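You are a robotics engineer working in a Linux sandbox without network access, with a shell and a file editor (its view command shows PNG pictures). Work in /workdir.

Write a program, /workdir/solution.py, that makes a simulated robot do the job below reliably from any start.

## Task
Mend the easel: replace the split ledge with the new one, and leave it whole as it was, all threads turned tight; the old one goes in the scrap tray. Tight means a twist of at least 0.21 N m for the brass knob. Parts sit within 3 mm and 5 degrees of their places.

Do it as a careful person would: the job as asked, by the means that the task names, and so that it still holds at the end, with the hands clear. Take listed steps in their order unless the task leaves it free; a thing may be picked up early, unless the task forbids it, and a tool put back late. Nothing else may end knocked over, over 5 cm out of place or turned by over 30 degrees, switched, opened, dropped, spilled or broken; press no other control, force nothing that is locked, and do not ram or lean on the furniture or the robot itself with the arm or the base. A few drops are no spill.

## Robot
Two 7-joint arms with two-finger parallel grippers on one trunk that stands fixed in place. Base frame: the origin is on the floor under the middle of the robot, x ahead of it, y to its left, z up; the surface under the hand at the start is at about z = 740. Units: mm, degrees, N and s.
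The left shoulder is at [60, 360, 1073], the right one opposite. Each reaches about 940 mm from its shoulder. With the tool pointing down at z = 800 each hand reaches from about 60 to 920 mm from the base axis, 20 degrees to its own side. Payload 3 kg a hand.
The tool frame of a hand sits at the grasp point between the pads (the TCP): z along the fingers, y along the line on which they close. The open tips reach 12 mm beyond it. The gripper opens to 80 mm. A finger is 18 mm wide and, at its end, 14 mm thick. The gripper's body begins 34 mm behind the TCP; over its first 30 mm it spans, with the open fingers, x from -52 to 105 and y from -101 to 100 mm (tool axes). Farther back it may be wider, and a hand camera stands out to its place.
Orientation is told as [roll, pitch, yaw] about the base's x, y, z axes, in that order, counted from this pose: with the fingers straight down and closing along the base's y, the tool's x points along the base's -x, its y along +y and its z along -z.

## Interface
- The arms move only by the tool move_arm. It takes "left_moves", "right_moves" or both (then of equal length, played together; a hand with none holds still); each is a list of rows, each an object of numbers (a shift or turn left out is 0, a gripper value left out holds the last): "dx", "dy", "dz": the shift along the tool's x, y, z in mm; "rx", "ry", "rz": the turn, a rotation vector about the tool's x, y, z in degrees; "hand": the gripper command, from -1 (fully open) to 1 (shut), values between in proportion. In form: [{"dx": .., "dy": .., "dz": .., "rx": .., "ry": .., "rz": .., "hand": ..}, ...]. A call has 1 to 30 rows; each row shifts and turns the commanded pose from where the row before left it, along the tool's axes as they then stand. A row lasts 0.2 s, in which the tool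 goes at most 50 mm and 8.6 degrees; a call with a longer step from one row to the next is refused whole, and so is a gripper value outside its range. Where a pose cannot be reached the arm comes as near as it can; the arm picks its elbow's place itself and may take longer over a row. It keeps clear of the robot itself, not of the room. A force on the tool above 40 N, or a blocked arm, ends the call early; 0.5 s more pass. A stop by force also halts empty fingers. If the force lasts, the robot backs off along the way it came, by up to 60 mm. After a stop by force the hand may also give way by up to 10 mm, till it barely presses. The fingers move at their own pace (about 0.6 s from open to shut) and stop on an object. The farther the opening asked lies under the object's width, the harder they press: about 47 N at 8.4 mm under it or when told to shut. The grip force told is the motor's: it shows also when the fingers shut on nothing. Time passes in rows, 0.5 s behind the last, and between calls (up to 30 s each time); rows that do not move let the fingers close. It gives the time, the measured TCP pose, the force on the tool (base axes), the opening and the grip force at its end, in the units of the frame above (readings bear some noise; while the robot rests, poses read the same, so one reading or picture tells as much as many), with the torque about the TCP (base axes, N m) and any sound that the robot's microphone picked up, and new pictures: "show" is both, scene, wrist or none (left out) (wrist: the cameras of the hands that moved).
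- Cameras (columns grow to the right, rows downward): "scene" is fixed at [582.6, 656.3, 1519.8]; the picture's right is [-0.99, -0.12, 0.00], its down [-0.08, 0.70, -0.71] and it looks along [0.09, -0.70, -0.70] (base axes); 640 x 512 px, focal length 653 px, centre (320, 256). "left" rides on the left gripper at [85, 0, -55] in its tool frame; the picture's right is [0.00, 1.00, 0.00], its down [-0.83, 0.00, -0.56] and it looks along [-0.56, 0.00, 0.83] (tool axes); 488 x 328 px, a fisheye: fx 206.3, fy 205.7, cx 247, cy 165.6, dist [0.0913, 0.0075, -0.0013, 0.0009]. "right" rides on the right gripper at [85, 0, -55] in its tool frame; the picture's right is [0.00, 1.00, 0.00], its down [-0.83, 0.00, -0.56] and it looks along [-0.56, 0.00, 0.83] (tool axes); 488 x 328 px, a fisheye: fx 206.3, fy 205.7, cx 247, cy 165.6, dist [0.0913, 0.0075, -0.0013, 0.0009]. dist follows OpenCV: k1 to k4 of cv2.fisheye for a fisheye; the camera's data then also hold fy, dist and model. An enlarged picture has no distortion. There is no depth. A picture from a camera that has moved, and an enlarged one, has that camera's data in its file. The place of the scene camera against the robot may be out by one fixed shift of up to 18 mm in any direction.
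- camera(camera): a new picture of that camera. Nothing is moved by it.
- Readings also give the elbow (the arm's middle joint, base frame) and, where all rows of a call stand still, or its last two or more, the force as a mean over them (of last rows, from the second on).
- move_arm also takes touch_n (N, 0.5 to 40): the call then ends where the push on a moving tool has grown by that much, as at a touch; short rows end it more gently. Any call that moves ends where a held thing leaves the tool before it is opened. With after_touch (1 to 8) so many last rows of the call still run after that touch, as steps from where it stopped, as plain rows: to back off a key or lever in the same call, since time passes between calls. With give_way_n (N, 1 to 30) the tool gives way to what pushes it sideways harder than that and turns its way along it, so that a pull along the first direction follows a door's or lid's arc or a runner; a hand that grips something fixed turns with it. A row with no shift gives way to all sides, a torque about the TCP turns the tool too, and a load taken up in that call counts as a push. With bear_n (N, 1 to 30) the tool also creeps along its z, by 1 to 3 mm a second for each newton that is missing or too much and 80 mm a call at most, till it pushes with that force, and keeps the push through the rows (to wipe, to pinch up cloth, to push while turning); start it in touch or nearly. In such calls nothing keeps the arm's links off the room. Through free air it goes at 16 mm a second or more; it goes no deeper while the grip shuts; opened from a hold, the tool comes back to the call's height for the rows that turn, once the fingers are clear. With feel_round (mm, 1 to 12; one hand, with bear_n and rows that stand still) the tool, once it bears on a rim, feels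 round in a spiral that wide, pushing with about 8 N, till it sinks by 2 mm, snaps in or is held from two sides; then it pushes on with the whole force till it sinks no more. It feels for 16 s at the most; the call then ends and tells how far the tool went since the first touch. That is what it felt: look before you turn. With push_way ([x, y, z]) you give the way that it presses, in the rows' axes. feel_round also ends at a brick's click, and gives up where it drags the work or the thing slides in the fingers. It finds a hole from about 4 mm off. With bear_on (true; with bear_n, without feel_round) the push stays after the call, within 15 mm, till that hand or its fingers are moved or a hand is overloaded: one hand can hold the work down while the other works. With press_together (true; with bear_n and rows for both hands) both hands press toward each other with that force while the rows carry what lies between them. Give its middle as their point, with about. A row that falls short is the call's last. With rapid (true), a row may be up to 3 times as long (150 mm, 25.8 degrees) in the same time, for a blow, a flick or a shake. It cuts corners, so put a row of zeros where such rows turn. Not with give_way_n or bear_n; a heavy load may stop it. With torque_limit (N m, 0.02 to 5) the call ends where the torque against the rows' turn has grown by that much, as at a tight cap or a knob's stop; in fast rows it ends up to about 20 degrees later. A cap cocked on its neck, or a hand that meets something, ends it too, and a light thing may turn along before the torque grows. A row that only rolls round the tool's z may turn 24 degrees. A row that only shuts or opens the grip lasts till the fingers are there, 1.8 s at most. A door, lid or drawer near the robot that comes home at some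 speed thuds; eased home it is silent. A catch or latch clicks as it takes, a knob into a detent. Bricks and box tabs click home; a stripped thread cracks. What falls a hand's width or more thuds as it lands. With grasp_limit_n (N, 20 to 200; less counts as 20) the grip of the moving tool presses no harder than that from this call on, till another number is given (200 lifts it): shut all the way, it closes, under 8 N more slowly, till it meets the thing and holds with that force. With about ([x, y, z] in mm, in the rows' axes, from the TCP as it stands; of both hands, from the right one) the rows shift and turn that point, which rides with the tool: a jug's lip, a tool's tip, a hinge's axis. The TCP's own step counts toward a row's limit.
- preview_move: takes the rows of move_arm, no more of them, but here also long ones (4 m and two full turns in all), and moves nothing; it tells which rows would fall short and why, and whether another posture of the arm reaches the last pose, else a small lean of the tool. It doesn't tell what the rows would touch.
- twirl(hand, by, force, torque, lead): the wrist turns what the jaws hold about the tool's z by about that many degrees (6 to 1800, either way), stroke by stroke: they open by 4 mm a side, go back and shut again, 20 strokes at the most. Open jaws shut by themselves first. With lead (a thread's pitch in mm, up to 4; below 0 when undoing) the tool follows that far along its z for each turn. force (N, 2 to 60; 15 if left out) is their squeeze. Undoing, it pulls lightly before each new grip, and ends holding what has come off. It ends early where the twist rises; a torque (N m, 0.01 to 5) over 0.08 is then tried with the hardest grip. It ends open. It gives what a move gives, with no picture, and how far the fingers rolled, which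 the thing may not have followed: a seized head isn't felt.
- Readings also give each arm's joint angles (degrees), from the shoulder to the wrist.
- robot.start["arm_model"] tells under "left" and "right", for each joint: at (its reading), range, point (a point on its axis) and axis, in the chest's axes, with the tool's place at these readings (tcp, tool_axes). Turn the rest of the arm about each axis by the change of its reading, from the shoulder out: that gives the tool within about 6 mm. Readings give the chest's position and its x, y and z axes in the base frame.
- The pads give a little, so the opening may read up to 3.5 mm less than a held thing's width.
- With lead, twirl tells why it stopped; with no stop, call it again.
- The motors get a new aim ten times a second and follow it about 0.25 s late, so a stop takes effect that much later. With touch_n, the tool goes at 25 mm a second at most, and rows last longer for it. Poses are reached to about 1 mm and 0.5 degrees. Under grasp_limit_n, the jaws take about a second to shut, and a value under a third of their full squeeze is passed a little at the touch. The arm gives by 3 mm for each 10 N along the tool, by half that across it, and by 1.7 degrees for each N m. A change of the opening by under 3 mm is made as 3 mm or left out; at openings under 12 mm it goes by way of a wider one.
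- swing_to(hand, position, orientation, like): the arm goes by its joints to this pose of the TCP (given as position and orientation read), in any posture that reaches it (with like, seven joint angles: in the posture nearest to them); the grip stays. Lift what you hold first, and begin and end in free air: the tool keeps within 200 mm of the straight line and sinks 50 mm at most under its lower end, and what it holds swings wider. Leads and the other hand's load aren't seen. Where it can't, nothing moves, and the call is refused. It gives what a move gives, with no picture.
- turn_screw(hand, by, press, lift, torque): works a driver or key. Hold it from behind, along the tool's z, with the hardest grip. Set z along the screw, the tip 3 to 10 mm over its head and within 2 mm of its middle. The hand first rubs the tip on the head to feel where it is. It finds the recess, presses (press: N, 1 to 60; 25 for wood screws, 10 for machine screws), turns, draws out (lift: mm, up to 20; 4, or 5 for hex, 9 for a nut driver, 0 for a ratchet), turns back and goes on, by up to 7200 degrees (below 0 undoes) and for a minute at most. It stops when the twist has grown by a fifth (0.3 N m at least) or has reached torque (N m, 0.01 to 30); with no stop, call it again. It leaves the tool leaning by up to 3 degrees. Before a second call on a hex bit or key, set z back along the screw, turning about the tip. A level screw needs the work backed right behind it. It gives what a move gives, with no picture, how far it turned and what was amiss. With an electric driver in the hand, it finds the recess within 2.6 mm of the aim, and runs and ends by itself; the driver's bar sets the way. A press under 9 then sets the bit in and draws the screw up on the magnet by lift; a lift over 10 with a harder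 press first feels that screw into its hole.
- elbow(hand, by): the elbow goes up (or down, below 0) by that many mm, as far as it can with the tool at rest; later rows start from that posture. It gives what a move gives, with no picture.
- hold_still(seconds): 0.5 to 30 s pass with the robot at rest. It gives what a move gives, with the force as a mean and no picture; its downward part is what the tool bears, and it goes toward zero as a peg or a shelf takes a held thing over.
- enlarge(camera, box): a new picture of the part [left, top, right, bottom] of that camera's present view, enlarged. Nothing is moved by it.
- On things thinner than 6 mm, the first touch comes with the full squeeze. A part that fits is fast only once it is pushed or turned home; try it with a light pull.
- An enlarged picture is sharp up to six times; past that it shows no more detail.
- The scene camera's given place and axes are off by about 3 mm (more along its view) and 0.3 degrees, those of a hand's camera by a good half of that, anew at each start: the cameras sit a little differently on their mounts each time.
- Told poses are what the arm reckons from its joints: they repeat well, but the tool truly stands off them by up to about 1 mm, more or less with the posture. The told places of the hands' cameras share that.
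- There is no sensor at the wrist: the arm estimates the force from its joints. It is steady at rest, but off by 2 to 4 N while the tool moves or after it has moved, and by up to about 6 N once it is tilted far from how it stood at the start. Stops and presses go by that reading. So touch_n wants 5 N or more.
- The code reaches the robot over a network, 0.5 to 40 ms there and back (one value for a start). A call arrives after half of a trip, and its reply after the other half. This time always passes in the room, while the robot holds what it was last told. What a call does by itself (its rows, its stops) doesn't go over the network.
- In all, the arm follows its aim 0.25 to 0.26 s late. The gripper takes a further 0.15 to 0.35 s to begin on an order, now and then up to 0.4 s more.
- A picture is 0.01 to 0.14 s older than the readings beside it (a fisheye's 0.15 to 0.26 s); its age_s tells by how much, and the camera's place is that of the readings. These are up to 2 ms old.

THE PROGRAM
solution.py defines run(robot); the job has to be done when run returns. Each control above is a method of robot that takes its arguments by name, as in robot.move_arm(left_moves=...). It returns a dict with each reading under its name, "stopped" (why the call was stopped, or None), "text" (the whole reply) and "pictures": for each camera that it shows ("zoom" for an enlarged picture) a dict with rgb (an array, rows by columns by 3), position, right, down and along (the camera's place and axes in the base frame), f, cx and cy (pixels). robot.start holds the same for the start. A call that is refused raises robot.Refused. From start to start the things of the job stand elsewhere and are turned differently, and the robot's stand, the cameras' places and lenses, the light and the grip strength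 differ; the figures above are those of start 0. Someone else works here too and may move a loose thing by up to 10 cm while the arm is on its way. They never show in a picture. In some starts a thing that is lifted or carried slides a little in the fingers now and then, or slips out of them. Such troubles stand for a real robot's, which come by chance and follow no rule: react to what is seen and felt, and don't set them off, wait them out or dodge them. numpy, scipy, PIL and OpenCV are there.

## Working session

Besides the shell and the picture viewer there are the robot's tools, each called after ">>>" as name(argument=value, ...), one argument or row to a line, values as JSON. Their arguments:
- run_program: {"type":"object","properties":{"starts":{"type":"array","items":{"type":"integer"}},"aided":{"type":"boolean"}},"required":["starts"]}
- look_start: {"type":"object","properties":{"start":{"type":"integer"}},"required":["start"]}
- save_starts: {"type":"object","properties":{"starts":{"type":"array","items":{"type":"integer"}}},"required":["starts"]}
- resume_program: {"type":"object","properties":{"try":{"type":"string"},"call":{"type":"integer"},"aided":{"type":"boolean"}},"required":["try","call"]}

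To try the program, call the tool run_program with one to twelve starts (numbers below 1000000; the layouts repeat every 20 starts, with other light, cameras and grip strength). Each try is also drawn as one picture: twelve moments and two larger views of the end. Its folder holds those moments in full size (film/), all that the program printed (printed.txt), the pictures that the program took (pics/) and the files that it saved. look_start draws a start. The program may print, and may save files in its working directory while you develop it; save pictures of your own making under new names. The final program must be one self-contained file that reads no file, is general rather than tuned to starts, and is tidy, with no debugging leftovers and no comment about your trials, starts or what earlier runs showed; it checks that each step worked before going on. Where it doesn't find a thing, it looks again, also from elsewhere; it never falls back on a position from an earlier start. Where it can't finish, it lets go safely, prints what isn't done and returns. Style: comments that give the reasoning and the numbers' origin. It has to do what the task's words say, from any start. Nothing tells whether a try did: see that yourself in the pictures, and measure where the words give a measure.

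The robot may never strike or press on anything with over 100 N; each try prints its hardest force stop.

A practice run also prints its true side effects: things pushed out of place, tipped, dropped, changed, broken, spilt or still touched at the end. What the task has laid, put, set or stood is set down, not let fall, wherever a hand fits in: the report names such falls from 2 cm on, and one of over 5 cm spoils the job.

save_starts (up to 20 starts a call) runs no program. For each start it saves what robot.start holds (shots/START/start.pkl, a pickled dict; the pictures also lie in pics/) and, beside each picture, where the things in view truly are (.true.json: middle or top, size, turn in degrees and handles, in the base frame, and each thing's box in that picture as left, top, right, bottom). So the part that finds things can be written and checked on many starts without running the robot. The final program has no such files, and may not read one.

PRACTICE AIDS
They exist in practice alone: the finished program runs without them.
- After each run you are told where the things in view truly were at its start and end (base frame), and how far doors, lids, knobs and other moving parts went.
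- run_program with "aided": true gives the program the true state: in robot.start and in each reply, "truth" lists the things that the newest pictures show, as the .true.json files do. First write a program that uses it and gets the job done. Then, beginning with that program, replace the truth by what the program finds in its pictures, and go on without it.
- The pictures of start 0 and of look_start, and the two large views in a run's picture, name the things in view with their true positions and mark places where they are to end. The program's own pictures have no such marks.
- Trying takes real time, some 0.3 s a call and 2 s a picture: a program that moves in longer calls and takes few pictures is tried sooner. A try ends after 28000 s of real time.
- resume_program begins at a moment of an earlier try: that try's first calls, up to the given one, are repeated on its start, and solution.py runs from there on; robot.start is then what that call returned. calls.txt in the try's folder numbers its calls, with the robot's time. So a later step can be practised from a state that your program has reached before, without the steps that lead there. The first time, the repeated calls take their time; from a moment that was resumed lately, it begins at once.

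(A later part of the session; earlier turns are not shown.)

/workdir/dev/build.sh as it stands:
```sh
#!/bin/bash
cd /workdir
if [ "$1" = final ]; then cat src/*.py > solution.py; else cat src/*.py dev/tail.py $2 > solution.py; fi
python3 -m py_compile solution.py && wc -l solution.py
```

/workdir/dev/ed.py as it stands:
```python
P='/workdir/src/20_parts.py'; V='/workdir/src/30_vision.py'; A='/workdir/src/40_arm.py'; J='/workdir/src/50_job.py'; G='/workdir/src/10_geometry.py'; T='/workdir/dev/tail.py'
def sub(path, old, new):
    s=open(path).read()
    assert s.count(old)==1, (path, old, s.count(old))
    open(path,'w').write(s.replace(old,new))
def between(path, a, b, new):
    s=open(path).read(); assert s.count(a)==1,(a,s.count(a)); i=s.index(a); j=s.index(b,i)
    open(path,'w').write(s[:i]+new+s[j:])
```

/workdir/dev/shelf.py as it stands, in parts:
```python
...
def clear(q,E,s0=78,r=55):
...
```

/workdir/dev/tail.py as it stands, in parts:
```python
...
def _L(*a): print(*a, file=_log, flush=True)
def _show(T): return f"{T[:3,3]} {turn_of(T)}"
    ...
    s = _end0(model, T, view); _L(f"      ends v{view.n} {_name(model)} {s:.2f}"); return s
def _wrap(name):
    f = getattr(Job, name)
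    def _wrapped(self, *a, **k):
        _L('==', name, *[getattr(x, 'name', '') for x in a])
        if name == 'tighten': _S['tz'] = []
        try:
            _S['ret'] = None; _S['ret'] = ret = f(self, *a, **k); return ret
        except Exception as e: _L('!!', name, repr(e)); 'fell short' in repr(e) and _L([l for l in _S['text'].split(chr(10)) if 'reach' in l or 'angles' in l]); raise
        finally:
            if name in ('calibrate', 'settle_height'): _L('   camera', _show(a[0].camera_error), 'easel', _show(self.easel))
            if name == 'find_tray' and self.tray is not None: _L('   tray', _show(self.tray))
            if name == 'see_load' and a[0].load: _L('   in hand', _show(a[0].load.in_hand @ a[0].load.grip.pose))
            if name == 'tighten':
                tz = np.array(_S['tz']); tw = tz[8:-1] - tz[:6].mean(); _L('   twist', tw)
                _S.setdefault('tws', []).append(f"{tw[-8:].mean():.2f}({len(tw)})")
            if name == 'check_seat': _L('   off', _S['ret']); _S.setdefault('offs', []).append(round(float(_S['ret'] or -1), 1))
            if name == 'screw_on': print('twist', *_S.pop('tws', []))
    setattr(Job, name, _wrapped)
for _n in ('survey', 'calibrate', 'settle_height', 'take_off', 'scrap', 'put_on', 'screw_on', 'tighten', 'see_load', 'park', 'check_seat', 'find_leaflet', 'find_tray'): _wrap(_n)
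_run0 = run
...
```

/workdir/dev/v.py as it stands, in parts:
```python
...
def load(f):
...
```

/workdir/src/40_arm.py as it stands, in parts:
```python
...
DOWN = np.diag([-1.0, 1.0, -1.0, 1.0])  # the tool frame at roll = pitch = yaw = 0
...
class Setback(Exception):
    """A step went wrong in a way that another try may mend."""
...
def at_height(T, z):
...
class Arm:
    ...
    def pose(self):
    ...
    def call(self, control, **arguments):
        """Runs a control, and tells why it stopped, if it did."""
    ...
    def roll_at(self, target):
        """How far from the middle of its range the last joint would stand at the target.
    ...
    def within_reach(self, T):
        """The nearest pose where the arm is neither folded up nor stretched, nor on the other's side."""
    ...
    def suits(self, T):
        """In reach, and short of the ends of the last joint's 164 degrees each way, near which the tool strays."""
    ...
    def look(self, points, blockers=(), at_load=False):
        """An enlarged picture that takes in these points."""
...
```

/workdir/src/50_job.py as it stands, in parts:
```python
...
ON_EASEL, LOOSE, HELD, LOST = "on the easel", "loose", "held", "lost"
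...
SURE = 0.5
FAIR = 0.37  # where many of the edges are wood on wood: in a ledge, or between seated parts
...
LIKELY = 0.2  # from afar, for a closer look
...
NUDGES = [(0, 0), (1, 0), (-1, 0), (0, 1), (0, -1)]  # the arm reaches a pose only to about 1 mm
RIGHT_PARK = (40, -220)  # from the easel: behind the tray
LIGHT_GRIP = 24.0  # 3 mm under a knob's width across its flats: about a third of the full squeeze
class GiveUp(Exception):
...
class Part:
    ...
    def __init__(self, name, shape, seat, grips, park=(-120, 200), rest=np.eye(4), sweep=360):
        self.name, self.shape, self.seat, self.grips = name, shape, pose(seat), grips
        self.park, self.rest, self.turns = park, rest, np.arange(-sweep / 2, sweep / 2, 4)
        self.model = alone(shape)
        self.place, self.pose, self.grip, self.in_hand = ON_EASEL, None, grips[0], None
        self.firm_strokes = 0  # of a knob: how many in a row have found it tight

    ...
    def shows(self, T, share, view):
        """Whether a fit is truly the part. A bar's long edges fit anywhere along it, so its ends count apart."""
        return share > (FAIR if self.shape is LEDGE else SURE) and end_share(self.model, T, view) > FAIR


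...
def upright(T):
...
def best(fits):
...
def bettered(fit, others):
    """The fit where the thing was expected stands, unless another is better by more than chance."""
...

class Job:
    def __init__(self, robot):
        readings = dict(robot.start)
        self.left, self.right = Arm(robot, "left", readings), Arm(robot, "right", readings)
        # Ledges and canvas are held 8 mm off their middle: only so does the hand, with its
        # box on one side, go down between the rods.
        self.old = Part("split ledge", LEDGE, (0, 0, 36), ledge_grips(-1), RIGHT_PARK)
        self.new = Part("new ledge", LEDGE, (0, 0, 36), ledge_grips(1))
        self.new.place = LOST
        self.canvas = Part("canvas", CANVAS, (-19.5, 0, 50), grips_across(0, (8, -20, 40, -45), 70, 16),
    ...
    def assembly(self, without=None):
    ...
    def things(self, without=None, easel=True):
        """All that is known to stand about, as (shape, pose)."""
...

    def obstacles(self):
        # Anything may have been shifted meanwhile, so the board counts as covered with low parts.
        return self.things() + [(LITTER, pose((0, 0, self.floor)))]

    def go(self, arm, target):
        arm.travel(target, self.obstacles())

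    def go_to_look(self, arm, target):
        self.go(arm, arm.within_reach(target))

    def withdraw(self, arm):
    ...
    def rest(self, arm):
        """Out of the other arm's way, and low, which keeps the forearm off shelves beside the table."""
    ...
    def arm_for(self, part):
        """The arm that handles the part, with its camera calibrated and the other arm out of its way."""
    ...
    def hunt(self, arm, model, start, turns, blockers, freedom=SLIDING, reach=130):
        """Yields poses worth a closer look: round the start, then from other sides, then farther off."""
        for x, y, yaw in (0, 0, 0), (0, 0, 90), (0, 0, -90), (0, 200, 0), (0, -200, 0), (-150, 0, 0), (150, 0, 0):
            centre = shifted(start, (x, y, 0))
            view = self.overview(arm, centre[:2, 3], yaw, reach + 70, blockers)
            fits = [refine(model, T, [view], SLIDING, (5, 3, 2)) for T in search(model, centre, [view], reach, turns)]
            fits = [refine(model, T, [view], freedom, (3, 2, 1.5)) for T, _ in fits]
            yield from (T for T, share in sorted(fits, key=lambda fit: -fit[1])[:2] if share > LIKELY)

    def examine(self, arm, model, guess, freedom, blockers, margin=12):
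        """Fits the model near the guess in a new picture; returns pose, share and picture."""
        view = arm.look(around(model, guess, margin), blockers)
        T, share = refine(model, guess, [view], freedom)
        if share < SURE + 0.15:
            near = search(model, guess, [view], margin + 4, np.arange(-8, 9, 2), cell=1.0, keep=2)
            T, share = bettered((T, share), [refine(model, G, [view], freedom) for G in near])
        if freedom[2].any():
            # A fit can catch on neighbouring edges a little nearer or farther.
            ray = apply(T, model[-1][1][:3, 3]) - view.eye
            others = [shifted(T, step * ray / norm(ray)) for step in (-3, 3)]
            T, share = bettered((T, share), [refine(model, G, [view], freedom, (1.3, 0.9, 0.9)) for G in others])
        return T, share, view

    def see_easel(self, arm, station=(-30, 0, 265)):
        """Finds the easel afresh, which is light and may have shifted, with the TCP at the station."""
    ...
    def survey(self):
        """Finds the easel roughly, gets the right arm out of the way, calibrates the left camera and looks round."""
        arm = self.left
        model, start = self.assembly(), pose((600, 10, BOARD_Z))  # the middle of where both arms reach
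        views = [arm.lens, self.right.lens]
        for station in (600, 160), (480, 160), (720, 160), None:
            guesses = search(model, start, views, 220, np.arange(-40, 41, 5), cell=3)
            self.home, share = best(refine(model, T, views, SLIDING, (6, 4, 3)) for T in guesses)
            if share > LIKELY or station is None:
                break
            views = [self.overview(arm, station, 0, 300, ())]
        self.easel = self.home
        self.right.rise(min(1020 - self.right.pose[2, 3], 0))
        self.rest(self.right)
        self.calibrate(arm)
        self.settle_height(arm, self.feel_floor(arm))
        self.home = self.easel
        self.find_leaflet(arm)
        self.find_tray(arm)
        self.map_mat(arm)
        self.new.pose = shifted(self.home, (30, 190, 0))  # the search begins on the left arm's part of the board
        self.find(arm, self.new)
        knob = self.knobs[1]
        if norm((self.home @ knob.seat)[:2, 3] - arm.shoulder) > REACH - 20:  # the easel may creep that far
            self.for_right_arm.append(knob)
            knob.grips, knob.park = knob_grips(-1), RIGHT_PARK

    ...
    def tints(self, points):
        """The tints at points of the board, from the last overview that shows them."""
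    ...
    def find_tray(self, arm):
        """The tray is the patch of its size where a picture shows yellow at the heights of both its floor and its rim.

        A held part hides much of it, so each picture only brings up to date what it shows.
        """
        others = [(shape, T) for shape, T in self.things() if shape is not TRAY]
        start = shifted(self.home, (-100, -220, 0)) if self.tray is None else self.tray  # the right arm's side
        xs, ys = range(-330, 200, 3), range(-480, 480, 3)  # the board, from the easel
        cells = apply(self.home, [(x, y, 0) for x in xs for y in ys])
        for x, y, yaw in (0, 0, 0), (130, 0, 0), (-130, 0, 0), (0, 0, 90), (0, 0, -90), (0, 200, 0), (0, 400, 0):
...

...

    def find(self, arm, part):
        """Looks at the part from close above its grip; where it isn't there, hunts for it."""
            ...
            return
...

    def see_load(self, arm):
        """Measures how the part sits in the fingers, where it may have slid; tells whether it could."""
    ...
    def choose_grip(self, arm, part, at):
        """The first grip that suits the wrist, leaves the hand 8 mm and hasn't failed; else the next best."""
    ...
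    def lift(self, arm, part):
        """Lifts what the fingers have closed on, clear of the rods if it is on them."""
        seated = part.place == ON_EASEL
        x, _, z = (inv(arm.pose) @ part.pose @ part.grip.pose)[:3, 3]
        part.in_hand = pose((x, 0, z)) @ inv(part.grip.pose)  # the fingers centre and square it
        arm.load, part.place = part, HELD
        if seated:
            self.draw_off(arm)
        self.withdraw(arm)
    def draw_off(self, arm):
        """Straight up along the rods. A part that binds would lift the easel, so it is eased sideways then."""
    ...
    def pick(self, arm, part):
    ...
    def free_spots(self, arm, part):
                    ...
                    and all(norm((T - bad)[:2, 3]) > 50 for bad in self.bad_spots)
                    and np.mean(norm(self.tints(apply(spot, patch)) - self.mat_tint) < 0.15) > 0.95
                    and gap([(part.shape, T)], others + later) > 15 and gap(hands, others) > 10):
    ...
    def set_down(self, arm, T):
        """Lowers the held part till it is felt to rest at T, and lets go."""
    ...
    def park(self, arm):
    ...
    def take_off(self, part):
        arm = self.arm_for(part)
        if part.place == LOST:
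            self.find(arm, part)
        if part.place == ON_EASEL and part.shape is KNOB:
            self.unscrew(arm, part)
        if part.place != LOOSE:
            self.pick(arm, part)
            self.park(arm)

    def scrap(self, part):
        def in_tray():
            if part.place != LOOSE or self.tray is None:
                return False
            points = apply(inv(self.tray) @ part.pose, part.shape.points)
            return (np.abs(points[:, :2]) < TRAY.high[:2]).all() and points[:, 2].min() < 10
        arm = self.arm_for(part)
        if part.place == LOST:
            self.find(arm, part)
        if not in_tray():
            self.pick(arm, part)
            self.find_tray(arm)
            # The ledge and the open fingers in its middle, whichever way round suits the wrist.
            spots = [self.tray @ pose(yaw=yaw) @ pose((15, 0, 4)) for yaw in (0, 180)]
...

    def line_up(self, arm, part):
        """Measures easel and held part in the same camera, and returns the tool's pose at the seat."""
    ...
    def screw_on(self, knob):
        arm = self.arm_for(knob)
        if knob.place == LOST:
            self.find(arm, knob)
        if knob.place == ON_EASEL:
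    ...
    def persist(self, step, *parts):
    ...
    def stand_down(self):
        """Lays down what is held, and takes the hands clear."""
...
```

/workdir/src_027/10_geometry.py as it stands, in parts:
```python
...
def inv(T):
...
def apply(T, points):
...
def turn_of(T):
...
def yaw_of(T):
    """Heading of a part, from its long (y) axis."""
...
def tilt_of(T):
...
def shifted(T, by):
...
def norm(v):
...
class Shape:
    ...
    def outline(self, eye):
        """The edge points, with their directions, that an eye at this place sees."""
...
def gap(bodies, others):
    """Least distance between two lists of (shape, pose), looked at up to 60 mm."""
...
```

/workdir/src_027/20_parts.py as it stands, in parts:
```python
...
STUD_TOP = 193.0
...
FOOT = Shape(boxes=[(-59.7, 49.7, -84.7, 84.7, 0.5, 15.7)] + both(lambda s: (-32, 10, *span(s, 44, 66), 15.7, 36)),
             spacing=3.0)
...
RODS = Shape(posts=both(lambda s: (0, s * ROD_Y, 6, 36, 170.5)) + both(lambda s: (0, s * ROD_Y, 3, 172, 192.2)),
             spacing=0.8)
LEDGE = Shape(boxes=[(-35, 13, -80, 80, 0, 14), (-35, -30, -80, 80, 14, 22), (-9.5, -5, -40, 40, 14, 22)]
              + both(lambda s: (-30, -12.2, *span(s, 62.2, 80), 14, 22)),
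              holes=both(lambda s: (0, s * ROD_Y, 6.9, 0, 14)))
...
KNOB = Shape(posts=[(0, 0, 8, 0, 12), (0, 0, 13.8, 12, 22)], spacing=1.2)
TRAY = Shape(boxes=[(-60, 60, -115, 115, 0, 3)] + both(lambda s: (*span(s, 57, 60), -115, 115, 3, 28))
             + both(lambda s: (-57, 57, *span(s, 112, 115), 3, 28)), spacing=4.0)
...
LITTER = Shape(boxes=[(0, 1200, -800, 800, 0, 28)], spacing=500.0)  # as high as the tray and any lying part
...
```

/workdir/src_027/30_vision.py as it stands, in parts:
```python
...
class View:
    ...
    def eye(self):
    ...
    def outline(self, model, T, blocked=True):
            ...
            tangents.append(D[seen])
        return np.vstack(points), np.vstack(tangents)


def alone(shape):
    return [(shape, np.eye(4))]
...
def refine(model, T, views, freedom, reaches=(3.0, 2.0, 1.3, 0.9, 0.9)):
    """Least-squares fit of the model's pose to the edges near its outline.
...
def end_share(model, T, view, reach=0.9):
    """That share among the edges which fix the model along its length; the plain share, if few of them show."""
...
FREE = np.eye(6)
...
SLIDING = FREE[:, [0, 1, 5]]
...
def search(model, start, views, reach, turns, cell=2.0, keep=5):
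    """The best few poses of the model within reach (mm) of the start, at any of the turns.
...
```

View /workdir/start0/pics/000_scene.png

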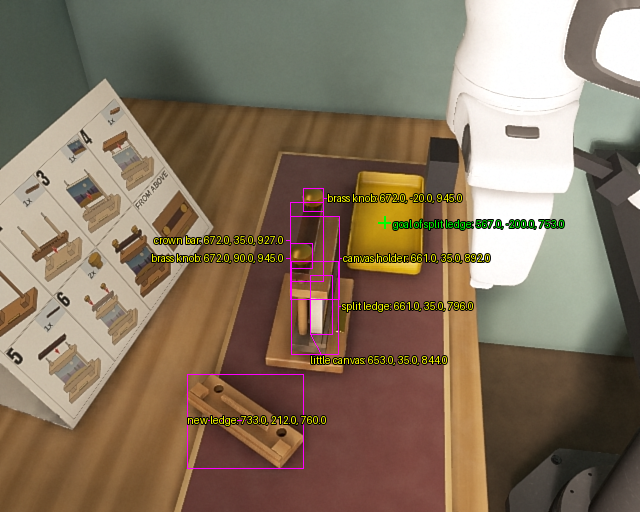

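```bash
cd /workdir/runs && for d in *; do s=$(grep -h -E "slipped|DROP" $d/printed.txt 2>/dev/null | tr '\n' '|' | cut -c1-260); [ -n "$s" ] && echo "$d: $s"; done; ls | wc -l; ls 029_start4; head -c 1500 029_start4/printed.txt
```

```text
014_start14: Trying again: the left knob slipped out of the fingers.|
015_start14: Trying again: the left knob slipped out of the fingers.|
015_start4: Trying again: the left knob slipped out of the fingers.|Trying again: the new ledge slipped out of the fingers.|Trying again: the canvas slipped out of the fingers.|
020_start2:     raise Setback(f"the {part.name} slipped out of the fingers")|<run_path>.Setback: the left knob slipped out of the fingers|
021_start15: Trying again: the left knob slipped out of the fingers.|
024_start13: Trying again: the crown bar slipped out of the fingers.|
024_start16: Trying again: the split ledge slipped out of the fingers.|
026_start16: Trying again: the split ledge slipped out of the fingers.|
029_start1: DROP left knob off22 133|Trying again: the left knob slipped out of the fingers.|
029_start10: DROP right knob off22 225|Trying again: the right knob slipped out of the fingers.|DROP canvas above 382|Trying again: the canvas slipped out of the fingers.|
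029_start12: DROP left knob station 455|Trying again: the left knob slipped out of the fingers.|
029_start13: DROP left knob above 461|DROP right knob above 682|
029_start2: DROP left knob off6 126|Trying again: the right knob slipped out of the fingers.|DROP crown bar off6 247|Trying again: the crown bar slipped out of the fingers.|DROP canvas holder off6 318|Trying again: the canvas holder slipped out of the fingers.|DROP split 
029_start24: Trying again: the right knob slipped out of the fingers.|
029_start3: DROP crown bar off22 255|Trying again: the crown bar slipped out of the fingers.|DROP canvas holder off22 287|Trying again: the canvas holder slipped out of the fingers.|
029_start4: Trying again: the crown bar slipped out of the fingers.|
029_start6: DROP canvas off22 292|Trying again: the canvas slipped out of the fingers.|
029_start7: DROP canvas holder over 264|Trying again: the canvas holder slipped out of the fingers.|DROP canvas over 286|Trying again: the canvas slipped out of the fingers.|DROP split ledge tray 322|Trying again: the split ledge slipped out of the fingers.|
029_start8: DROP new ledge station 356|Trying again: the new ledge slipped out of the fingers.|DROP canvas station 427|Trying again: the canvas slipped out of the fingers.|
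029_start9: DROP new ledge above 354|Trying again: the new ledge slipped out of the fingers.|DROP canvas holder above 404|Trying again: the canvas holder slipped out of the fingers.|DROP crown bar above 459|Trying again: the crown bar slipped out of the fingers.|
89
calls.txt
film
film.png
fits.pkl
log.txt
pics
printed.txt
solution.py
v0000.png
v0004.png
v0006.png
v0008.png
v0010.png
v0029.png
v0031.png
v0034.png
v0039.png
v0042.png
v0050.png
v0056.png
v0062.png
v0068.png
v0074.png
v0080.png
v0086.png
v0092.png
v0101.png
v0110.png
v0119.png
v0128.png
v0139.png
v0148.png
v0150.png
v0152.png
v0154.png
v0156.png
v0161.png
v0165.png
v0173.png
v0179.png
v0185.png
v0191.png
v0197.png
v0203.png
v0209.png
v0215.png
v0221.png
v0230.png
v0239.png
v0250.png
v0259.png
v0264.png
v0271.png
v0279.png
v0284.png
v0292.png
v0300.png
v0305.png
v0313.png
v0324.png
v0329.png
v0339.png
v0346.png
v0349.png
v0354.png
v0359.png
v0366.png
v0371.png
v0377.png
v0378.png
v0389.png
v0392.png
v0397.png
v0403.png
v0404.png
v0414.png
v0417.png
v0422.png
v0428.png
v0429.png
v0439.png
v0442.png
v0447.png
v0454.png
v0456.png
v0458.png
Trying again: the crown bar slipped out of the fingers.
Stopped, as the hand has no room at the crown bar. Not done: put on the crown bar; screw the left knob tight; screw the right knob tight; take the hand clear.
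real 1201 cpu 161 calls 458 offs [1.5, 0.5, 0.5]
```

```bash
cd /workdir && cat dev/v.py; cat dev/st.py; cat dev/b10.py
```

```text
import json,glob,sys,os
from PIL import Image
for f in sorted(glob.glob('/workdir/src/[0-3]*.py')): exec(compile(open(f).read(),f,'exec'))
np.set_printoptions(precision=2,suppress=True,linewidth=170)
def load(f):
    if not os.path.exists(f): f='/workdir/runs/'+f
    p={k:np.array(v) if isinstance(v,list) else v for k,v in json.load(open(f.replace('.png','.json'))).items()}
    p['rgb']=np.array(Image.open(f).convert('RGB')); return p
def draw(view,items,k=2,crop=None):
    im=cv2.resize(view.rgb,None,fx=k,fy=k,interpolation=cv2.INTER_CUBIC)
    allp=[]
    for (model,T),col in zip(items,[(0,255,0),(0,255,255),(255,0,255),(255,255,0)]*4):
        P,D=view.outline(model,T)
        for u,v in view.project(P)*k: cv2.circle(im,(int((u-.5)*8),int((v-.5)*8)),6,col,-1,cv2.LINE_AA,3); allp.append((u,v))
    if crop and allp:
        a=np.maximum(np.min(allp,0)-crop,0).astype(int);b=(np.max(allp,0)+crop).astype(int); im=im[a[1]:b[1],a[0]:b[0]]
    return im
def sheet(ims,cols=3,f='/workdir/dev/m.png'):
    rows=[ims[i:i+cols] for i in range(0,len(ims),cols)]
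    W=max(sum(i.shape[1] for i in r) for r in rows);H=sum(max(i.shape[0] for i in r) for r in rows)
    o=np.zeros((H,W,3),np.uint8);y=0
    for r in rows:
        x=0
        for i in r: o[y:y+i.shape[0],x:x+i.shape[1]]=i;x+=i.shape[1]
        y+=max(i.shape[0] for i in r)
    Image.fromarray(o).save(f); print(o.shape)
def show(T): return f"{T[:3,3]} {turn_of(T)}"
def truth(k):
    d={}
    for c in ['scene','left','right']:
        for o in json.load(open(f'/workdir/shots/{k}/pics/000_{c}.true.json'))['things']: d[o['name']]=o
    return d
import sys,re,glob,numpy as np,collections
D=collections.defaultdict(list)
for f in sorted(sum([glob.glob(f'/workdir/runs/{p}_start*/log.txt') for p in sys.argv[1:]],[])):
    ctx={};B={};E={}
    for l in open(f):
        m=re.match(r'#(\d+) look \S+ \[.*\] (\S+)',l)
        if m:
            w=m[2]; ctx[m[1]]=next((k for k in('overview','see_between_fingers','see_load','check_seat','calibrate','line_up','see_easel','find') if k in w),'?')
        m=re.match(r'\s+fit v(\d+) (\S+) .* share (\S+)',l)
        if m: B[m[1],m[2]]=max(B.get((m[1],m[2]),0),float(m[3]))
        m=re.match(r'\s+ends v(\d+) (\S+) (\S+)',l)
        if m: E[m[1],m[2]]=float(m[3])
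    for (n,p),s in B.items(): D[p,ctx.get(n,'-')].append((s,E.get((n,p),np.nan)))
for k,v in sorted(D.items()):
    v=np.array(v); e=v[~np.isnan(v[:,1]),1]
    print(*k,len(v),np.sort(v[:,0])[:4],np.percentile(v[:,0],[10,50]).round(2),'ends',np.sort(e)[:3])
import sys, pickle, numpy as np, time
src=''.join(open(f'/workdir/src/{f}').read() for f in ['10_geometry.py','20_parts.py','30_vision.py','40_arm.py','50_job.py'])
for a,b in eval(open(sys.argv[1]).read()) if len(sys.argv)>1 else []:
    assert src.count(a)==1,a; src=src.replace(a,b)
exec(src)
SH={'new ledge':(LEDGE,np.eye(4),360),'canvas':(CANVAS,np.eye(4),180),'canvas holder':(HOLDER,pose((0,0,2.1),turn=(0,9.5,0)),360),'crown bar':(CROWN,np.eye(4),180),'left knob':(KNOB,np.eye(4),1),'right knob':(KNOB,np.eye(4),1),'split ledge':(LEDGE,np.eye(4),360)}
res={}
t0=time.time()
for s in 16,13,5,11:
    D=pickle.load(open(f'/workdir/runs/026_start{s}/over.pkl','rb'))
    for vi,d in enumerate(D['views']):
        for name,T in D['parts'].items():
            if name=='split ledge' or np.abs(T[:2,3]-d['centre'][:2]).max()>120: continue
            shape,rest,sweep=SH[name]
            bl=[(SH[n][0],P) for n,P in D['parts'].items() if n!=name]+[(TRAY,D['tray']),(FOOT,D['easel']),(RODS,D['easel']),(finger_shape(d['opening']),d['H'])]
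            pic=dict(right=d['frame'][:3,0],down=d['frame'][:3,1],along=d['frame'][:3,2],position=d['frame'][:3,3],f=d['focal'][0],fy=d['focal'][1],cx=d['pp'][0],cy=d['pp'][1],rgb=d['rgb'])
            view=View(pic,[(a,b,1.5) for a,b in bl])
            model=alone(shape)
            vis=len(view.outline(model,T)[0])/max(len(view.outline(model,T,blocked=False)[0]),1)
            if vis<0.7: continue
            centre=pose((*d['centre'][:2],D['easel'][2,3]),17.0)@rest
            freedom=SHIFTING if shape is KNOB else FREE
            cands=search(model,centre,[view],130,np.arange(-sweep/2,sweep/2,4))
            fits=[refine(model,G,[view],SLIDING,(5,3,2)) for G in cands]
            fits=[refine(model,G,[view],freedom,(3,2,1.5)) for G,_ in fits]
            def ok(G): return norm((G-T)[:2,3])<8 and (shape is KNOB or abs(wrap((yaw_of(G)-yaw_of(T))*360/sweep))<10)
            r0=next((i for i,G in enumerate(cands) if ok(G)),9)
            r=next((i for i,(G,sh) in enumerate(sorted(fits,key=lambda f:-f[1])) if ok(G) and sh>LIKELY),9)
            res.setdefault(name,[]).append(f"{r0}{r}")
for n,r in res.items(): print(n.ljust(14),' '.join(r))
A=[x for r in res.values() for x in r]
print('cand first',np.mean([x[0]=='0' for x in A]).round(2),'first',np.mean([x[1]=='0' for x in A]).round(2),'top2',np.mean([x[1] in '01' for x in A]).round(2),len(A),round(time.time()-t0))
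```

```bash
cd /workdir && cp -r src src_029 && cd dev && cat > e12.py <<'EOF'
from ed import *
sub(V, '''def alone(shape):''', '''    def in_sight(self, model, T):
        """Whether enough of the model's outline shows for a fit to count; a few edges fit anywhere."""
        return len(self.outline(model, T)[0]) > 0.4 * len(self.outline(model, T, blocked=False)[0])


def alone(shape):''')
sub(V, '''        return np.vstack(points), np.vstack(tangents)


    def in_sight''', '''        return np.vstack(points), np.vstack(tangents)

    def in_sight''')
sub(J, '''        self.model = alone(shape)
''', '''        self.model, self.least_share = alone(shape), FAIR if shape is LEDGE else SURE
''')
sub(J, '''        return share > (FAIR if self.shape is LEDGE else SURE) and end_share(self.model, T, view) > FAIR
''', '''        return share > self.least_share and end_share(self.model, T, view) > FAIR
''')
sub(J, '''class Job:
''', '''def likely(model, guesses, view, freedom):
    """The two guesses that best fit a picture from afar, if they are worth a closer look."""
    fits = [refine(model, T, [view], SLIDING, (5, 3, 2)) for T in guesses]
    fits = [refine(model, T, [view], freedom, (3, 2, 1.5)) for T, _ in fits if view.in_sight(model, T)]
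    return [T for T, share in sorted(fits, key=lambda fit: -fit[1])[:2] if share > LIKELY]


class Job:
''')
between(J, '''    def obstacles(self):''', '''    def go(self, arm''', '''    def beneath(self, part):
        """The part as it would lie on the board, under where it was last known to be."""
        return pose((*part.pose[:2, 3], self.floor), yaw_of(part.pose)) @ part.rest

    def obstacles(self):
        # Anything may have been shifted meanwhile, so the board counts as covered with low parts.
        lost = [(part.shape, self.beneath(part)) for part in self.parts if part.place == LOST and part.pose is not None]
        return self.things() + lost + [(LITTER, pose((0, 0, self.floor)))]

    def on_board(self, T):
        x, y = (inv(self.home) @ T)[:2, 3]
        return BOARD_X[0] < x < BOARD_X[1] and BOARD_Y[0] < y < BOARD_Y[1]

    def borne(self, part, T):
        """Whether the part, at T, would rest on something, and not in the board; to the 4 mm that a fit may be out."""
        height = apply(T, part.shape.points)[:, 2].min() - self.floor
        return height > -4 and min(height, gap([(part.shape, T)], self.things(part))) < 4

''')
sub(J, '''RIGHT_PARK = ''', '''BOARD_X, BOARD_Y = (-290, 170), (-400, 430)  # from the easel: where things are looked for; other work lies beyond
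RIGHT_PARK = ''')
between(J, '''            fits = [refine(model, T, [view], SLIDING, (5, 3, 2)) for T in search(model, centre''', '''    def examine(''', '''            yield from likely(model, filter(self.on_board, search(model, centre, [view], reach, turns)), view, freedom)

''')
between(J, '''    def find(self, arm, part):''', '''    def see_load(''', '''    def perches(self, arm, part):
        """Yields poses on the easel worth a closer look: over the part's seat, or on a level top."""
        for x in -30, 30:
            view = self.see_easel(arm, (x, 0, 265))
            view.blockers += [(shape, self.easel @ seat, 1.5) for shape, seat in self.assembly()]
            guesses = [self.easel @ at_height(part.seat, z) for z in np.arange(part.seat[2, 3], STUD_TOP + 1, 4)]
            tops = [seat[2, 3] + shape.boxes[0, 2, 1] for shape, seat in self.assembly() if len(shape.boxes)]
            for top in {min(tops), max(tops)}:
                guesses += search(part.model, self.easel @ pose((0, 0, top)) @ part.rest, [view], 80, part.turns)
            yield from likely(part.model, [T for T in guesses if self.borne(part, T)], view, part.freedom(FREE))

    def confirm(self, arm, part, guess):
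        """Fits the part near the guess in pictures from two sides; the share is that in the worse of them."""
        freedom, views, fits = part.freedom(FREE), [], []
        for yaw in 0, 90, -90, 180:
            station = arm.within_reach(pose(guess[:3, 3] + (0, 0, 130), yaw - 90 * arm.side) @ DOWN)
            if len(views) < 2 and arm.suits(station):
                self.go(arm, station)
                T, share, view = self.examine(arm, part.model, guess, freedom, self.things(part))
                if view.in_sight(part.model, T):
                    views.append(view)
                    fits.append((T, share))
        if len(views) < 2:
            return guess, 0.0
        fit = best(refine(part.model, T, views, freedom) for T, _ in fits)
        # Much of the outline is the same with the part turned end for end, or over.
        middle = pose(part.shape.middle)
        T, _ = bettered(fit, [refine(part.model, fit[0] @ middle @ pose(turn=turn) @ inv(middle), views, freedom)
                              for turn in 180 * np.eye(3)])
        shares = [refine(part.model, T, [view], freedom, (0.9,))[1] for view in views]
        real = self.borne(part, T) and all(part.shows(T, 1, view) for view in views)
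        return T, min(shares) * real

    def recover(self, arm, part):
        """Hunts for a lost part, first on the easel if it may have fallen there. A middling fit has to be the best."""
        def guesses():
            if gap([(part.shape, self.beneath(part))], [(FOOT, self.easel)]) < 40:
                yield from self.perches(arm, part)
            yield from self.hunt(arm, part.model, self.beneath(part), part.turns, self.things(part), part.freedom(FREE))
        T, share = None, 0.0
        for guess in guesses():
            T, share = best([(T, share), self.confirm(arm, part, guess)])
            if share > part.least_share + 0.15:
                break
        if share < part.least_share:
            raise GiveUp(f"the {part.name} wasn't found lying the right way up")
        if tilt_of(T) > 45:
            raise GiveUp(f"the {part.name} has fallen upside down")
        part.place, part.pose, part.grip = LOOSE, T, self.choose_grip(arm, part, T)
        if part.shape is KNOB and norm((T - self.easel @ part.seat)[:3, 3] / (3, 3, 8)) < 1:  # its thread may hold it
            part.place, part.grip, part.seat[2, 3] = ON_EASEL, part.grips[0], T[2, 3] - self.floor

    def find(self, arm, part):
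        """Looks at the part from close above its grip; where it isn't there, hunts for it."""
        if part.place == LOOSE:
            grip = self.choose_grip(arm, part, part.pose)
            self.go_to_look(arm, shifted(upright(part.pose) @ grip.pose, (0, 0, 70)))
            T, share, view = self.examine(arm, part.model, part.pose, part.freedom(FREE), self.things(part))
            if part.shows(T, share, view) and view.in_sight(part.model, T) and self.borne(part, T):
                part.pose, part.grip = T, self.choose_grip(arm, part, T)
            else:
                part.place = LOST
        if part.place == LOST:
            self.recover(arm, part)
        if part.place == ON_EASEL:
            part.grip = part.grips[0]
            self.see_easel(arm, (*(part.seat @ part.grip.pose)[:2, 3], 255))
            part.pose = self.easel @ part.seat

''')
sub(J, '''        seated = part.place == ON_EASEL
        x, _, z''', '''        x, _, z''')
sub(J, '''        if seated:
            self.draw_off(arm)''', '''        if gap([(part.shape, part.pose)], [(RODS, self.easel)]) < 10:
            self.draw_off(arm)''')
sub(J, '''        if part.place != LOOSE:
            self.pick(arm, part)
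            self.park(arm)
''', '''        self.pick(arm, part)
        self.park(arm)
''')
between(J, '''    def scrap(self, part):''', '''    def line_up(''', '''    def scrap(self, part):
        arm = self.arm_for(part)
        self.pick(arm, part)
        self.find_tray(arm)
        # The ledge and the open fingers in its middle, whichever way round suits the wrist.
        spots = [self.tray @ pose(yaw=yaw) @ pose((15, 0, 4)) for yaw in (0, 180)]
        self.set_down(arm, min(spots, key=lambda T: abs(arm.roll_at(T @ inv(part.in_hand)))))
        self.find(arm, part)
        points = apply(inv(self.tray) @ part.pose, part.shape.points)
        if (np.abs(points[:, :2]) > TRAY.high[:2]).any() or points[:, 2].min() > 10:
            raise Setback(f"the {part.name} didn't end in the tray")

''')
sub(J, '''        arm = self.arm_for(part)
        if part.place == LOST:
            self.find(arm, part)
        if part.place != ON_EASEL:
            self.lower''', '''        arm = self.arm_for(part)
        if part.place != ON_EASEL:
            self.lower''')
sub(J, '''        if part.place == LOST:
            self.find(arm, part)
        if part.place == ON_EASEL and part.shape is KNOB:''', '''        if part.place == LOST:
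            self.recover(arm, part)
        if part.place == ON_EASEL and part.shape is KNOB:''')
sub(J, '''        if knob.place == LOST:
            self.find(arm, knob)''', '''        if knob.place == LOST:
            self.recover(arm, knob)''')
sub(J, '''        self.find(arm, self.new)''', '''        self.recover(arm, self.new)''')
EOF
python3 e12.py && cd .. && dev/build.sh dev; python3 - <<'EOF'
import json
for k in range(20):
    d={}
    for c in ['scene','left','right']:
        for o in json.load(open(f'/workdir/shots/{k}/pics/000_{c}.true.json'))['things']: d[o['name']]=o
    if k==0: print(d.keys(), d['new ledge'], d['brass knob'])
    E=d['crown bar']['middle'] if 'middle' in d['crown bar'] else None
    print(k, [round(a-b) for a,b in zip(d['new ledge']['middle'],E)][:2], end='; ')
EOF
```

```text
1554 solution.py
dict_keys(['new ledge', 'little canvas', 'canvas holder', 'crown bar', 'brass knob', 'split ledge', 'easel scrap']) {'name': 'new ledge', 'centre': [733.0, 212.0, 760.0], 'size': [160.0, 48.0, 22.0], 'yaw': 150.0, 'tilt': 0, 'foot_top_z': [749.0, 771.0], 'box': [354, 147, 386, 184]} {'name': 'brass knob', 'centre': [672.0, -20.0, 945.0], 'size': [28.0, 28.0, 25.0], 'yaw': -90.0, 'tilt': 0, 'foot_top_z': [933.0, 958.0], 'box': [309, 190, 323, 204]}Traceback (most recent call last):
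  File "<stdin>", line 8, in <module>
KeyError: 'middle'
```

```bash
cd /workdir && python3 - <<'EOF'
import json
for k in range(20):
    d={}
    for c in ['scene','left','right']:
        for o in json.load(open(f'/workdir/shots/{k}/pics/000_{c}.true.json'))['things']: d[o['name']]=o
    E=d['crown bar']['centre']
    print(k, [round(a-b) for a,b in zip(d['new ledge']['centre'],E)][:2], d['new ledge']['yaw'], end='; ')
EOF
echo; cat runs/027_start20/calls.txt | head -5; sed -n 1,400p runs/029_start7/calls.txt | tail -3; python3 - <<'EOF'
import json
print(json.dumps(json.load(open('/workdir/shots/0/pics/000_scene.true.json')))[:2500])
EOF
```

```text
0 [61, 177] 150.0; 1 [-10, 189] -8.0; 2 [10, 230] -30.0; 3 [79, 188] -116.0; 4 [-1, 194] 136.0; 5 [92, 216] 45.0; 6 [94, 221] 137.0; 7 [56, 232] 139.0; 8 [31, 166] -170.0; 9 [101, 215] -45.0; 10 [102, 216] -80.0; 11 [19, 181] 23.0; 12 [86, 194] -152.0; 13 [29, 223] 38.0; 14 [124, 67] 74.0; 15 [16, 173] -39.0; 16 [87, 165] 90.0; 17 [-10, 205] 62.0; 18 [-12, 205] -20.0; 19 [-43, 182] -30.0; 
1 7.7 s move_arm
2 11.1 s move_arm
3 14.3 s move_arm
4 14.3 s enlarge
5 15.7 s move_arm
398 769.4 s move_arm
399 771.1 s move_arm
400 771.1 s enlarge
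{"time_s": 0.0, "things": [{"name": "new ledge", "centre": [733.0, 212.0, 760.0], "size": [160.0, 48.0, 22.0], "yaw": 150.0, "tilt": 0, "foot_top_z": [749.0, 771.0], "box": [187, 374, 303, 468]}, {"name": "little canvas", "centre": [653.0, 35.0, 844.0], "size": [120.0, 16.0, 90.0], "yaw": -90.0, "tilt": 0, "foot_top_z": [799.0, 889.0], "box": [310, 275, 332, 334]}, {"name": "canvas holder", "centre": [661.0, 35.0, 892.0], "size": [144.0, 48.0, 21.0], "yaw": -90.0, "tilt": 0, "foot_top_z": [882.0, 903.0], "box": [290, 216, 339, 299]}, {"name": "crown bar", "centre": [672.0, 35.0, 927.0], "size": [144.0, 24.0, 12.0], "yaw": -90.0, "tilt": 0, "foot_top_z": [921.0, 933.0], "box": [290, 202, 323, 281]}, {"name": "brass knob", "centre": [672.0, 90.0, 945.0], "size": [28.0, 28.0, 25.0], "yaw": -90.0, "tilt": 0, "foot_top_z": [933.0, 958.0], "box": [290, 243, 312, 268]}, {"name": "brass knob", "centre": [672.0, -20.0, 945.0], "size": [28.0, 28.0, 25.0], "yaw": -90.0, "tilt": 0, "foot_top_z": [933.0, 958.0], "box": [303, 188, 323, 211]}, {"name": "split ledge", "centre": [661.0, 35.0, 796.0], "size": [160.0, 48.0, 22.0], "yaw": -90.0, "tilt": 0, "foot_top_z": [785.0, 807.0], "box": [291, 261, 338, 354]}, {"name": "easel scrap", "top": [567.0, -200.0, 753.0], "size": [224.0, 114.0], "yaw": -90.0}]}
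```

```bash
cd /workdir/dev && cat > e13.py <<'EOF'
from ed import *
between(J, '''BOARD_X, BOARD_Y''', '''RIGHT_PARK =''', '''BOARD = np.array([(-310, -480), (230, 480)])  # from the easel: our part of the table; other work and walls lie beyond
''')
between(J, '''    def on_board(self, T):''', '''    def go(self, arm''', '''    def onto_board(self, T, margin=0):
        """The nearest pose that is over the board by the margin."""
        local = inv(self.home) @ T
        local[:2, 3] = np.clip(local[:2, 3], BOARD[0] + margin, BOARD[1] - margin)
        return self.home @ local

    def on_mat(self, points):
        return norm(self.tints(points * (1, 1, 0) + (0, 0, self.floor)) - self.mat_tint) < 0.15

    def borne(self, part, T):
        """Whether the part, at T, would rest on something and not in it, to the 4 mm by which a fit may be out."""
        points = apply(T, part.shape.points)
        heights = points[:, 2] - self.floor
        sunk = heights < np.where(self.on_mat(points), -4, -13)  # beside the board, the table is 9 mm lower
        return not sunk.any() and min(heights.min(), gap([(part.shape, T)], self.things(part))) < 4

''')
sub(J, '''        self.go(arm, arm.within_reach(target))
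''', '''        self.go(arm, arm.within_reach(self.onto_board(target, 80)))
''')
sub(J, '''            yield from likely(model, filter(self.on_board, search(model, centre, [view], reach, turns)), view, freedom)
''', '''            guesses = [T for T in search(model, centre, [view], reach, turns) if np.allclose(self.onto_board(T), T)]
            yield from likely(model, guesses, view, freedom)
''')
sub(J, '''            station = arm.within_reach(pose(guess[:3, 3] + (0, 0, 130), yaw - 90 * arm.side) @ DOWN)
            if len(views) < 2 and arm.suits(station):
                self.go(arm, station)
''', '''            station = pose(guess[:3, 3] + (0, 0, 130), yaw - 90 * arm.side) @ DOWN
            if len(views) < 2 and arm.suits(arm.within_reach(station)):
                self.go_to_look(arm, station)
''')
sub(J, '''np.mean(norm(self.tints(apply(spot, patch)) - self.mat_tint) < 0.15) > 0.95''', '''self.on_mat(apply(spot, patch)).mean() > 0.95''')
sub(J, '''        xs, ys = range(-330, 200, 3), range(-480, 480, 3)  # the board, from the easel
''', '''        xs, ys = (range(low, high, 3) for low, high in BOARD.T)
''')
sub(T, '''def _wrap(name):''', '''_confirm0 = Job.confirm
def _confirm(self, arm, part, guess):
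    T, s = _confirm0(self, arm, part, guess)
    _L(f"   confirm {part.name} guess {_show(inv(self.easel) @ guess)} -> {_show(inv(self.easel) @ T)} share {s:.2f} borne {self.borne(part, T)}")
    _S.setdefault('conf', []).append(round(float(s), 2))
    return T, s
Job.confirm = _confirm
def _wrap(name):''')
sub(T, '''            if name == 'screw_on':''', '''            if name == 'recover':
                p = a[1]; L = inv(self.easel) @ p.pose
                print('recover', p.name, _S.pop('conf', []), p.place, L[:3, 3].round(), turn_of(L).round(), '#', _S['n'])
            if name == 'screw_on':''')
sub(T, ''''find_leaflet', 'find_tray')''', ''''find_leaflet', 'find_tray', 'recover')''')
EOF
python3 e13.py && cd .. && dev/build.sh dev; grep -n "truth" -r runs/029_start7/printed.txt | head -3; python3 - <<'EOF'
import pickle
s=pickle.load(open('/workdir/shots/0/start.pkl','rb')); print(s.keys())
EOF
for r in 014_start14 021_start15 024_start13 024_start16 026_start16 029_start24 029_start4 029_start2; do echo == $r; grep -B3 -m2 "left the tool" runs/$r/log.txt | grep -v "fit v" | cut -c1-210; done
```

```text
1572 solution.py
dict_keys(['stopped', 'text', 'time', 'left_position', 'left_orientation', 'left_ft_force', 'left_wrist_torque', 'left_gripper_width', 'left_grip_force', 'left_joint angles', 'left_elbow', 'right_position', 'right_orientation', 'right_ft_force', 'right_wrist_torque', 'right_gripper_width', 'right_grip_force', 'right_joint angles', 'right_elbow', 'chest position', 'chest axes', 'pictures', 'arm_model'])
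== 014_start14
#51 look left [197, 187, 295, 284] take_off/park/set_down/see_load/look
   in hand [-0.91  1.02  0.26] [ 0.  0. -0.]
#52 267s l take_off/park/set_down/feel_to/move {'touch_n': 6.0} [552.6 415.5 807.2] [ -0.1   0.1 -90.1] F[1.  1.9 0.4] Tz 0.24 w0.0 g25.4 q7 -101 STOP stopped in row 3 (left hand): the held thing left the tool;
== 021_start15
#465 820s l screw_on/start_thread/line_up/pick/clasp/set_fingers  [582.5 413.9 767.9] [ -0.3   0.2 -90.2] F[-0.2  0.2  0.4] Tz 0.07 w27.0 g37.1 q7 -107  
#466 821s l screw_on/start_thread/line_up/pick/lift/withdraw/rise/move  [582.3 414.3 818. ] [ -0.3   0.2 -90.2] F[-0.1  0.9 -1.5] Tz 0.02 w27.0 g37.1 q7 -104  
#467 823s l screw_on/start_thread/line_up/see_easel/go/travel/move  [583.  415.  978.1] [ -0.3   0.2 -90.1] F[ 0.2 -0.9 -0.9] Tz 0.17 w0.0 g28.6 q7 -97 STOP stopped in row 6 (left hand): the held thing left the
== 024_start13
#253 453s l take_off/pick/lift/draw_off/feel_to/move {'touch_n': 6.0} [670.8 -15.8 962.2] [  0.3  -0.3 -89.4] F[-0.7 -0.6  0.5] Tz -0.07 w23.0 g36.4 q7 -54  
#254 454s l take_off/pick/lift/withdraw/rise/move  [670.7 -15.5 977.7] [  0.3  -0.3 -89.4] F[ 0.1 -0.7  2. ] Tz 0.0 w23.0 g35.5 q7 -54  
== park left
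#255 456s l take_off/park/set_down/go/travel/move  [510.8 145.3 977.8] [  0.   -0.2 -90. ] F[ 1.1 -1.9  0.7] Tz 0.06 w0.0 g24.7 q7 -65 STOP stopped in row 9 (left hand): the held thing left the tool; the comman
== 024_start16
#359 649s r back_off/withdraw/rise/move  [ 396.8 -263.4  831.3] [  0.   -2.6 -90.2] F[-0.9 -1.1 -2.4] Tz -0.05 w29.0 g43.1 q7 70  
== scrap split ledge
#360 651s r scrap/find_tray/hunt/overview/hover/go/travel/move  [ 397.5 -263.   834.5] [  0.   -2.7 -90.1] F[-0.8 -0.6 -1.4] Tz -0.14 w29.0 g42.8 q7 70  
#361 656s r scrap/find_tray/hunt/overview/hover/go/travel/move  [ 391.2 -269.2  957. ] [ 0.3 -0.2 80.4] F[-1.1 -0.2 -1.2] Tz -0.14 w0.0 g29.7 q7 -82 STOP stopped in row 22 (right hand): the held thing left the 
== 026_start16
      ends v324 LEDGE 0.68
#325 556s r _do/scrap/pick/reach_round/move {'touch_n': 6.0} [500.3  29.  811. ] [ 0.  -0.1 90.7] F[-1.1 -0.7  2.3] Tz -0.05 w48.0 g0.1 q7 -29 el[ 290.  -277.1 1290.1]  
#326 558s r _do/scrap/pick/clasp/set_fingers  [500.4  28.9 811.1] [-0.1  0.  90.7] F[-2.2 -0.4  3.4] Tz -0.03 w29.3 g43.0 q7 -29 el[ 290.  -277.1 1290.1]  
#327 560s r _do/scrap/pick/lift/draw_off/feel_to/move {'touch_n': 6.0} [500.9  28.4 855.2] [-0.2 -0.1 90.7] F[ 0.1 -0.6  0.6] Tz -0.15 w0.0 g29.9 q7 -31 el[ 270.1 -285.9 1312.1] STOP stopped in row 10 (right ha
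== 029_start24
      ends v656 KNOB 0.81
#657 1178s r screw_on/start_thread/line_up/pick/reach_round/_move/move {'touch_n': 6.0} [ 762.  -237.7  768.6] [-0.2  0.3 90.5] F[1.6 0.7 0.6] Tz 0.05 w45.0 g0.1 q7 -75 el[ 361.1 -332.9 1196.9]  
#658 1179s r screw_on/start_thread/line_up/pick/clasp/set_fingers  [ 761.9 -237.7  768.8] [-0.2  0.3 90.5] F[1.  0.7 1.1] Tz -0.09 w27.0 g36.1 q7 -75 el[ 361.1 -332.9 1196.9]  
#659 1181s r screw_on/start_thread/line_up/pick/lift/withdraw/rise/_move/move  [ 762.  -237.6  817.7] [-0.2  0.3 90.5] F[ 0.1  0.4 -0.6] Tz -0.02 w0.0 g26.3 q7 -75 el[ 348.  -335.9 1224.9] STOP stopped in row 4
== 029_start4
#448 854s l put_on/lower_onto_seat/line_up/pick/clasp/set_fingers  [560.8 146.  762.7] [  0.2  -0.4 -90.8] F[ 0.  -1.2 -0.3] Tz -0.06 w23.0 g40.1 q7 -55  
#449 855s l put_on/lower_onto_seat/line_up/pick/lift/withdraw/rise/_move/move  [561.2 145.6 813.3] [  0.2  -0.4 -90.7] F[-1.  -0.2 -1.7] Tz 0.06 w23.0 g40.2 q7 -57  
#450 856s l put_on/lower_onto_seat/line_up/see_easel/go_to_look/go/travel/_move/move  [561.3 146.1 929.4] [  0.2  -0.4 -90.8] F[-0.4 -2.9 -1.7] Tz -0.07 w23.0 g39.9 q7 -64  
#451 858s l put_on/lower_onto_seat/line_up/see_easel/go_to_look/go/travel/_move/move  [605.7  21.4 965.1] [ -0.2  -0.2 -88.3] F[ 0.6 -2.1 -1.3] Tz 0.13 w0.0 g31.0 q7 -50 STOP stopped in row 5 (left hand): the h
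== 029_start2
#231 404s l take_off/unscrew/lift/withdraw/rise/_move/move  [575.5  -8.1 983. ] [-0.2  0.1  8.5] F[-1.2  0.2 -0.1] Tz 0.0 w26.9 g34.3 q7 45  
== park left
#232 408s l take_off/park/set_down/go/travel/_move/move  [503.1 416.2 984.4] [  0.    0.2 -89.9] F[-0.6 -1.8  0.3] Tz 0.12 w26.9 g34.2 q7 -94  
#233 409s l take_off/park/set_down/go/travel/_move/move  [502.4 414.9 844.7] [ -0.1   0.1 -90.4] F[-1.2 -1.   1. ] Tz 0.03 w0.0 g0.0 q7 -102 STOP stopped in row 6 (left hand): the held thing left the tool; the 
--
      ends v478 HOLDER 0.80
#479 912s l put_on/lower_onto_seat/line_up/pick/clasp/set_fingers  [423.9 364.6 770.5] [-10.    0.5 -90.1] F[-1.  -0.2  1.1] Tz 0.12 w47.4 g36.0 q7 -99  
#480 913s l put_on/lower_onto_seat/line_up/pick/lift/withdraw/rise/_move/move  [423.2 365.2 821.4] [ -9.8   0.5 -90.2] F[-0.7 -0.6 -1.5] Tz 0.16 w47.4 g35.3 q7 -93  
#481 915s l put_on/lower_onto_seat/line_up/see_easel/go_to_look/go/travel/_move/move  [423.7 364.7 934.6] [ -9.8   0.6 -90.2] F[-0.3 -0.4 -0.7] Tz 0.08 w31.5 g0.1 q7 -86 STOP stopped in row 5 (left hand): the h
```

```bash
cd /workdir && cat > dev/x_rand.py <<'EOF'


# test harness: opens the fingers at a random moment of some carries
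_R = dict(rng=None, left={}, phase='off', job=None, P=0.5)
_LEN = {'left knob': 620, 'right knob': 680, 'crown bar': 480, 'canvas holder': 640, 'canvas': 480, 'split ledge': 700, 'new ledge': 600}
_play0 = Arm.play
def _play(self, rows, **o):
    part = self.load
    if part and 'about' not in o:
        key = part.name, _R['phase']
        if key not in _R['left']:
            _R['left'][key] = _R['rng'].uniform(0, _LEN[part.name]) if _R['rng'].random() < _R['P'] else 1e9
        for k, row in enumerate(rows[:26]):
            _R['left'][key] -= norm([row.get(a, 0) for a in ('dx', 'dy', 'dz')])
            if _R['left'][key] < 0:
                _R['left'][key] = 1e9
                cut = [dict(r) for r in rows[:k + 4]]; cut[k]['hand'] = 1 - (self.opening + 4) / 40
                self.call('move_arm', **{f'{self.name}_moves': cut}, **o)
                self.call('move_arm', **{f'{self.name}_moves': [{'hand': 1}]})
                print('DROP', *key, (inv(_R['job'].easel) @ self.pose)[:3, 3].round(), '#', _S['n']); _L('DROP', *key)
                _play0(self, [{}])
                raise Setback('caught it again')
    return _play0(self, rows, **o)
Arm.play = _play
_seen = {}
_call1 = Arm.call
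def _call2(self, control, **kw):
    stop = _call1(self, control, **kw)
    if control == 'enlarge':
        t = self.readings.get('truth') or []
        t = t.get('things', t) if isinstance(t, dict) else t
        for name in {o['name'] for o in t}: _seen[name] = [o for o in t if o['name'] == name]
    return stop
Arm.call = _call2
_recover1 = Job.recover
def _recover(self, arm, part):
    _seen.clear()
    try: _recover1(self, arm, part)
    finally:
        name = {'canvas': 'little canvas', 'left knob': 'brass knob', 'right knob': 'brass knob'}.get(part.name, part.name)
        print('   truth', [(apply(inv(self.easel), o['centre']).round().tolist(), o['tilt']) for o in _seen.get(name, [])])
Job.recover = _recover
def _do(self):
    _R['job'] = self
    self.persist(self.survey)
    gone = set()
    steps = [(self.take_off, p, []) for p in (*self.knobs, self.crown, self.holder, self.canvas)] + [(self.scrap, self.old, [])]
    steps += [(self.put_on, self.new, []), (self.put_on, self.canvas, [self.new]), (self.put_on, self.holder, [self.new, self.canvas]), (self.put_on, self.crown, [])]
    steps += [(self.screw_on, k, [self.crown]) for k in self.knobs]
    for i, (step, part, needs) in enumerate(steps):
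        _R['phase'] = 'off' if i < 6 else 'on'
        if gone & {part, *needs}: continue
        try: self.persist(step, part)
        except (Setback, GiveUp) as e:
            print('FAILED', part.name, e, '#', _S['n']); self.stand_down(); gone.add(part)
            if part.place == ON_EASEL or gap([(part.shape, self.beneath(part))], [(FOOT, self.easel)]) < 5: break
    self.rest(self.working)
Job.do = _do
_run1 = run
def run(robot):
    _R['rng'] = np.random.default_rng(int(abs(robot.start['left_position'][0] * 10)) + int(robot.start['pictures']['left']['rgb'].sum()) % 1000)
    _run1(robot)
EOF
dev/build.sh dev dev/x_rand.py
```

```text
1634 solution.py
```

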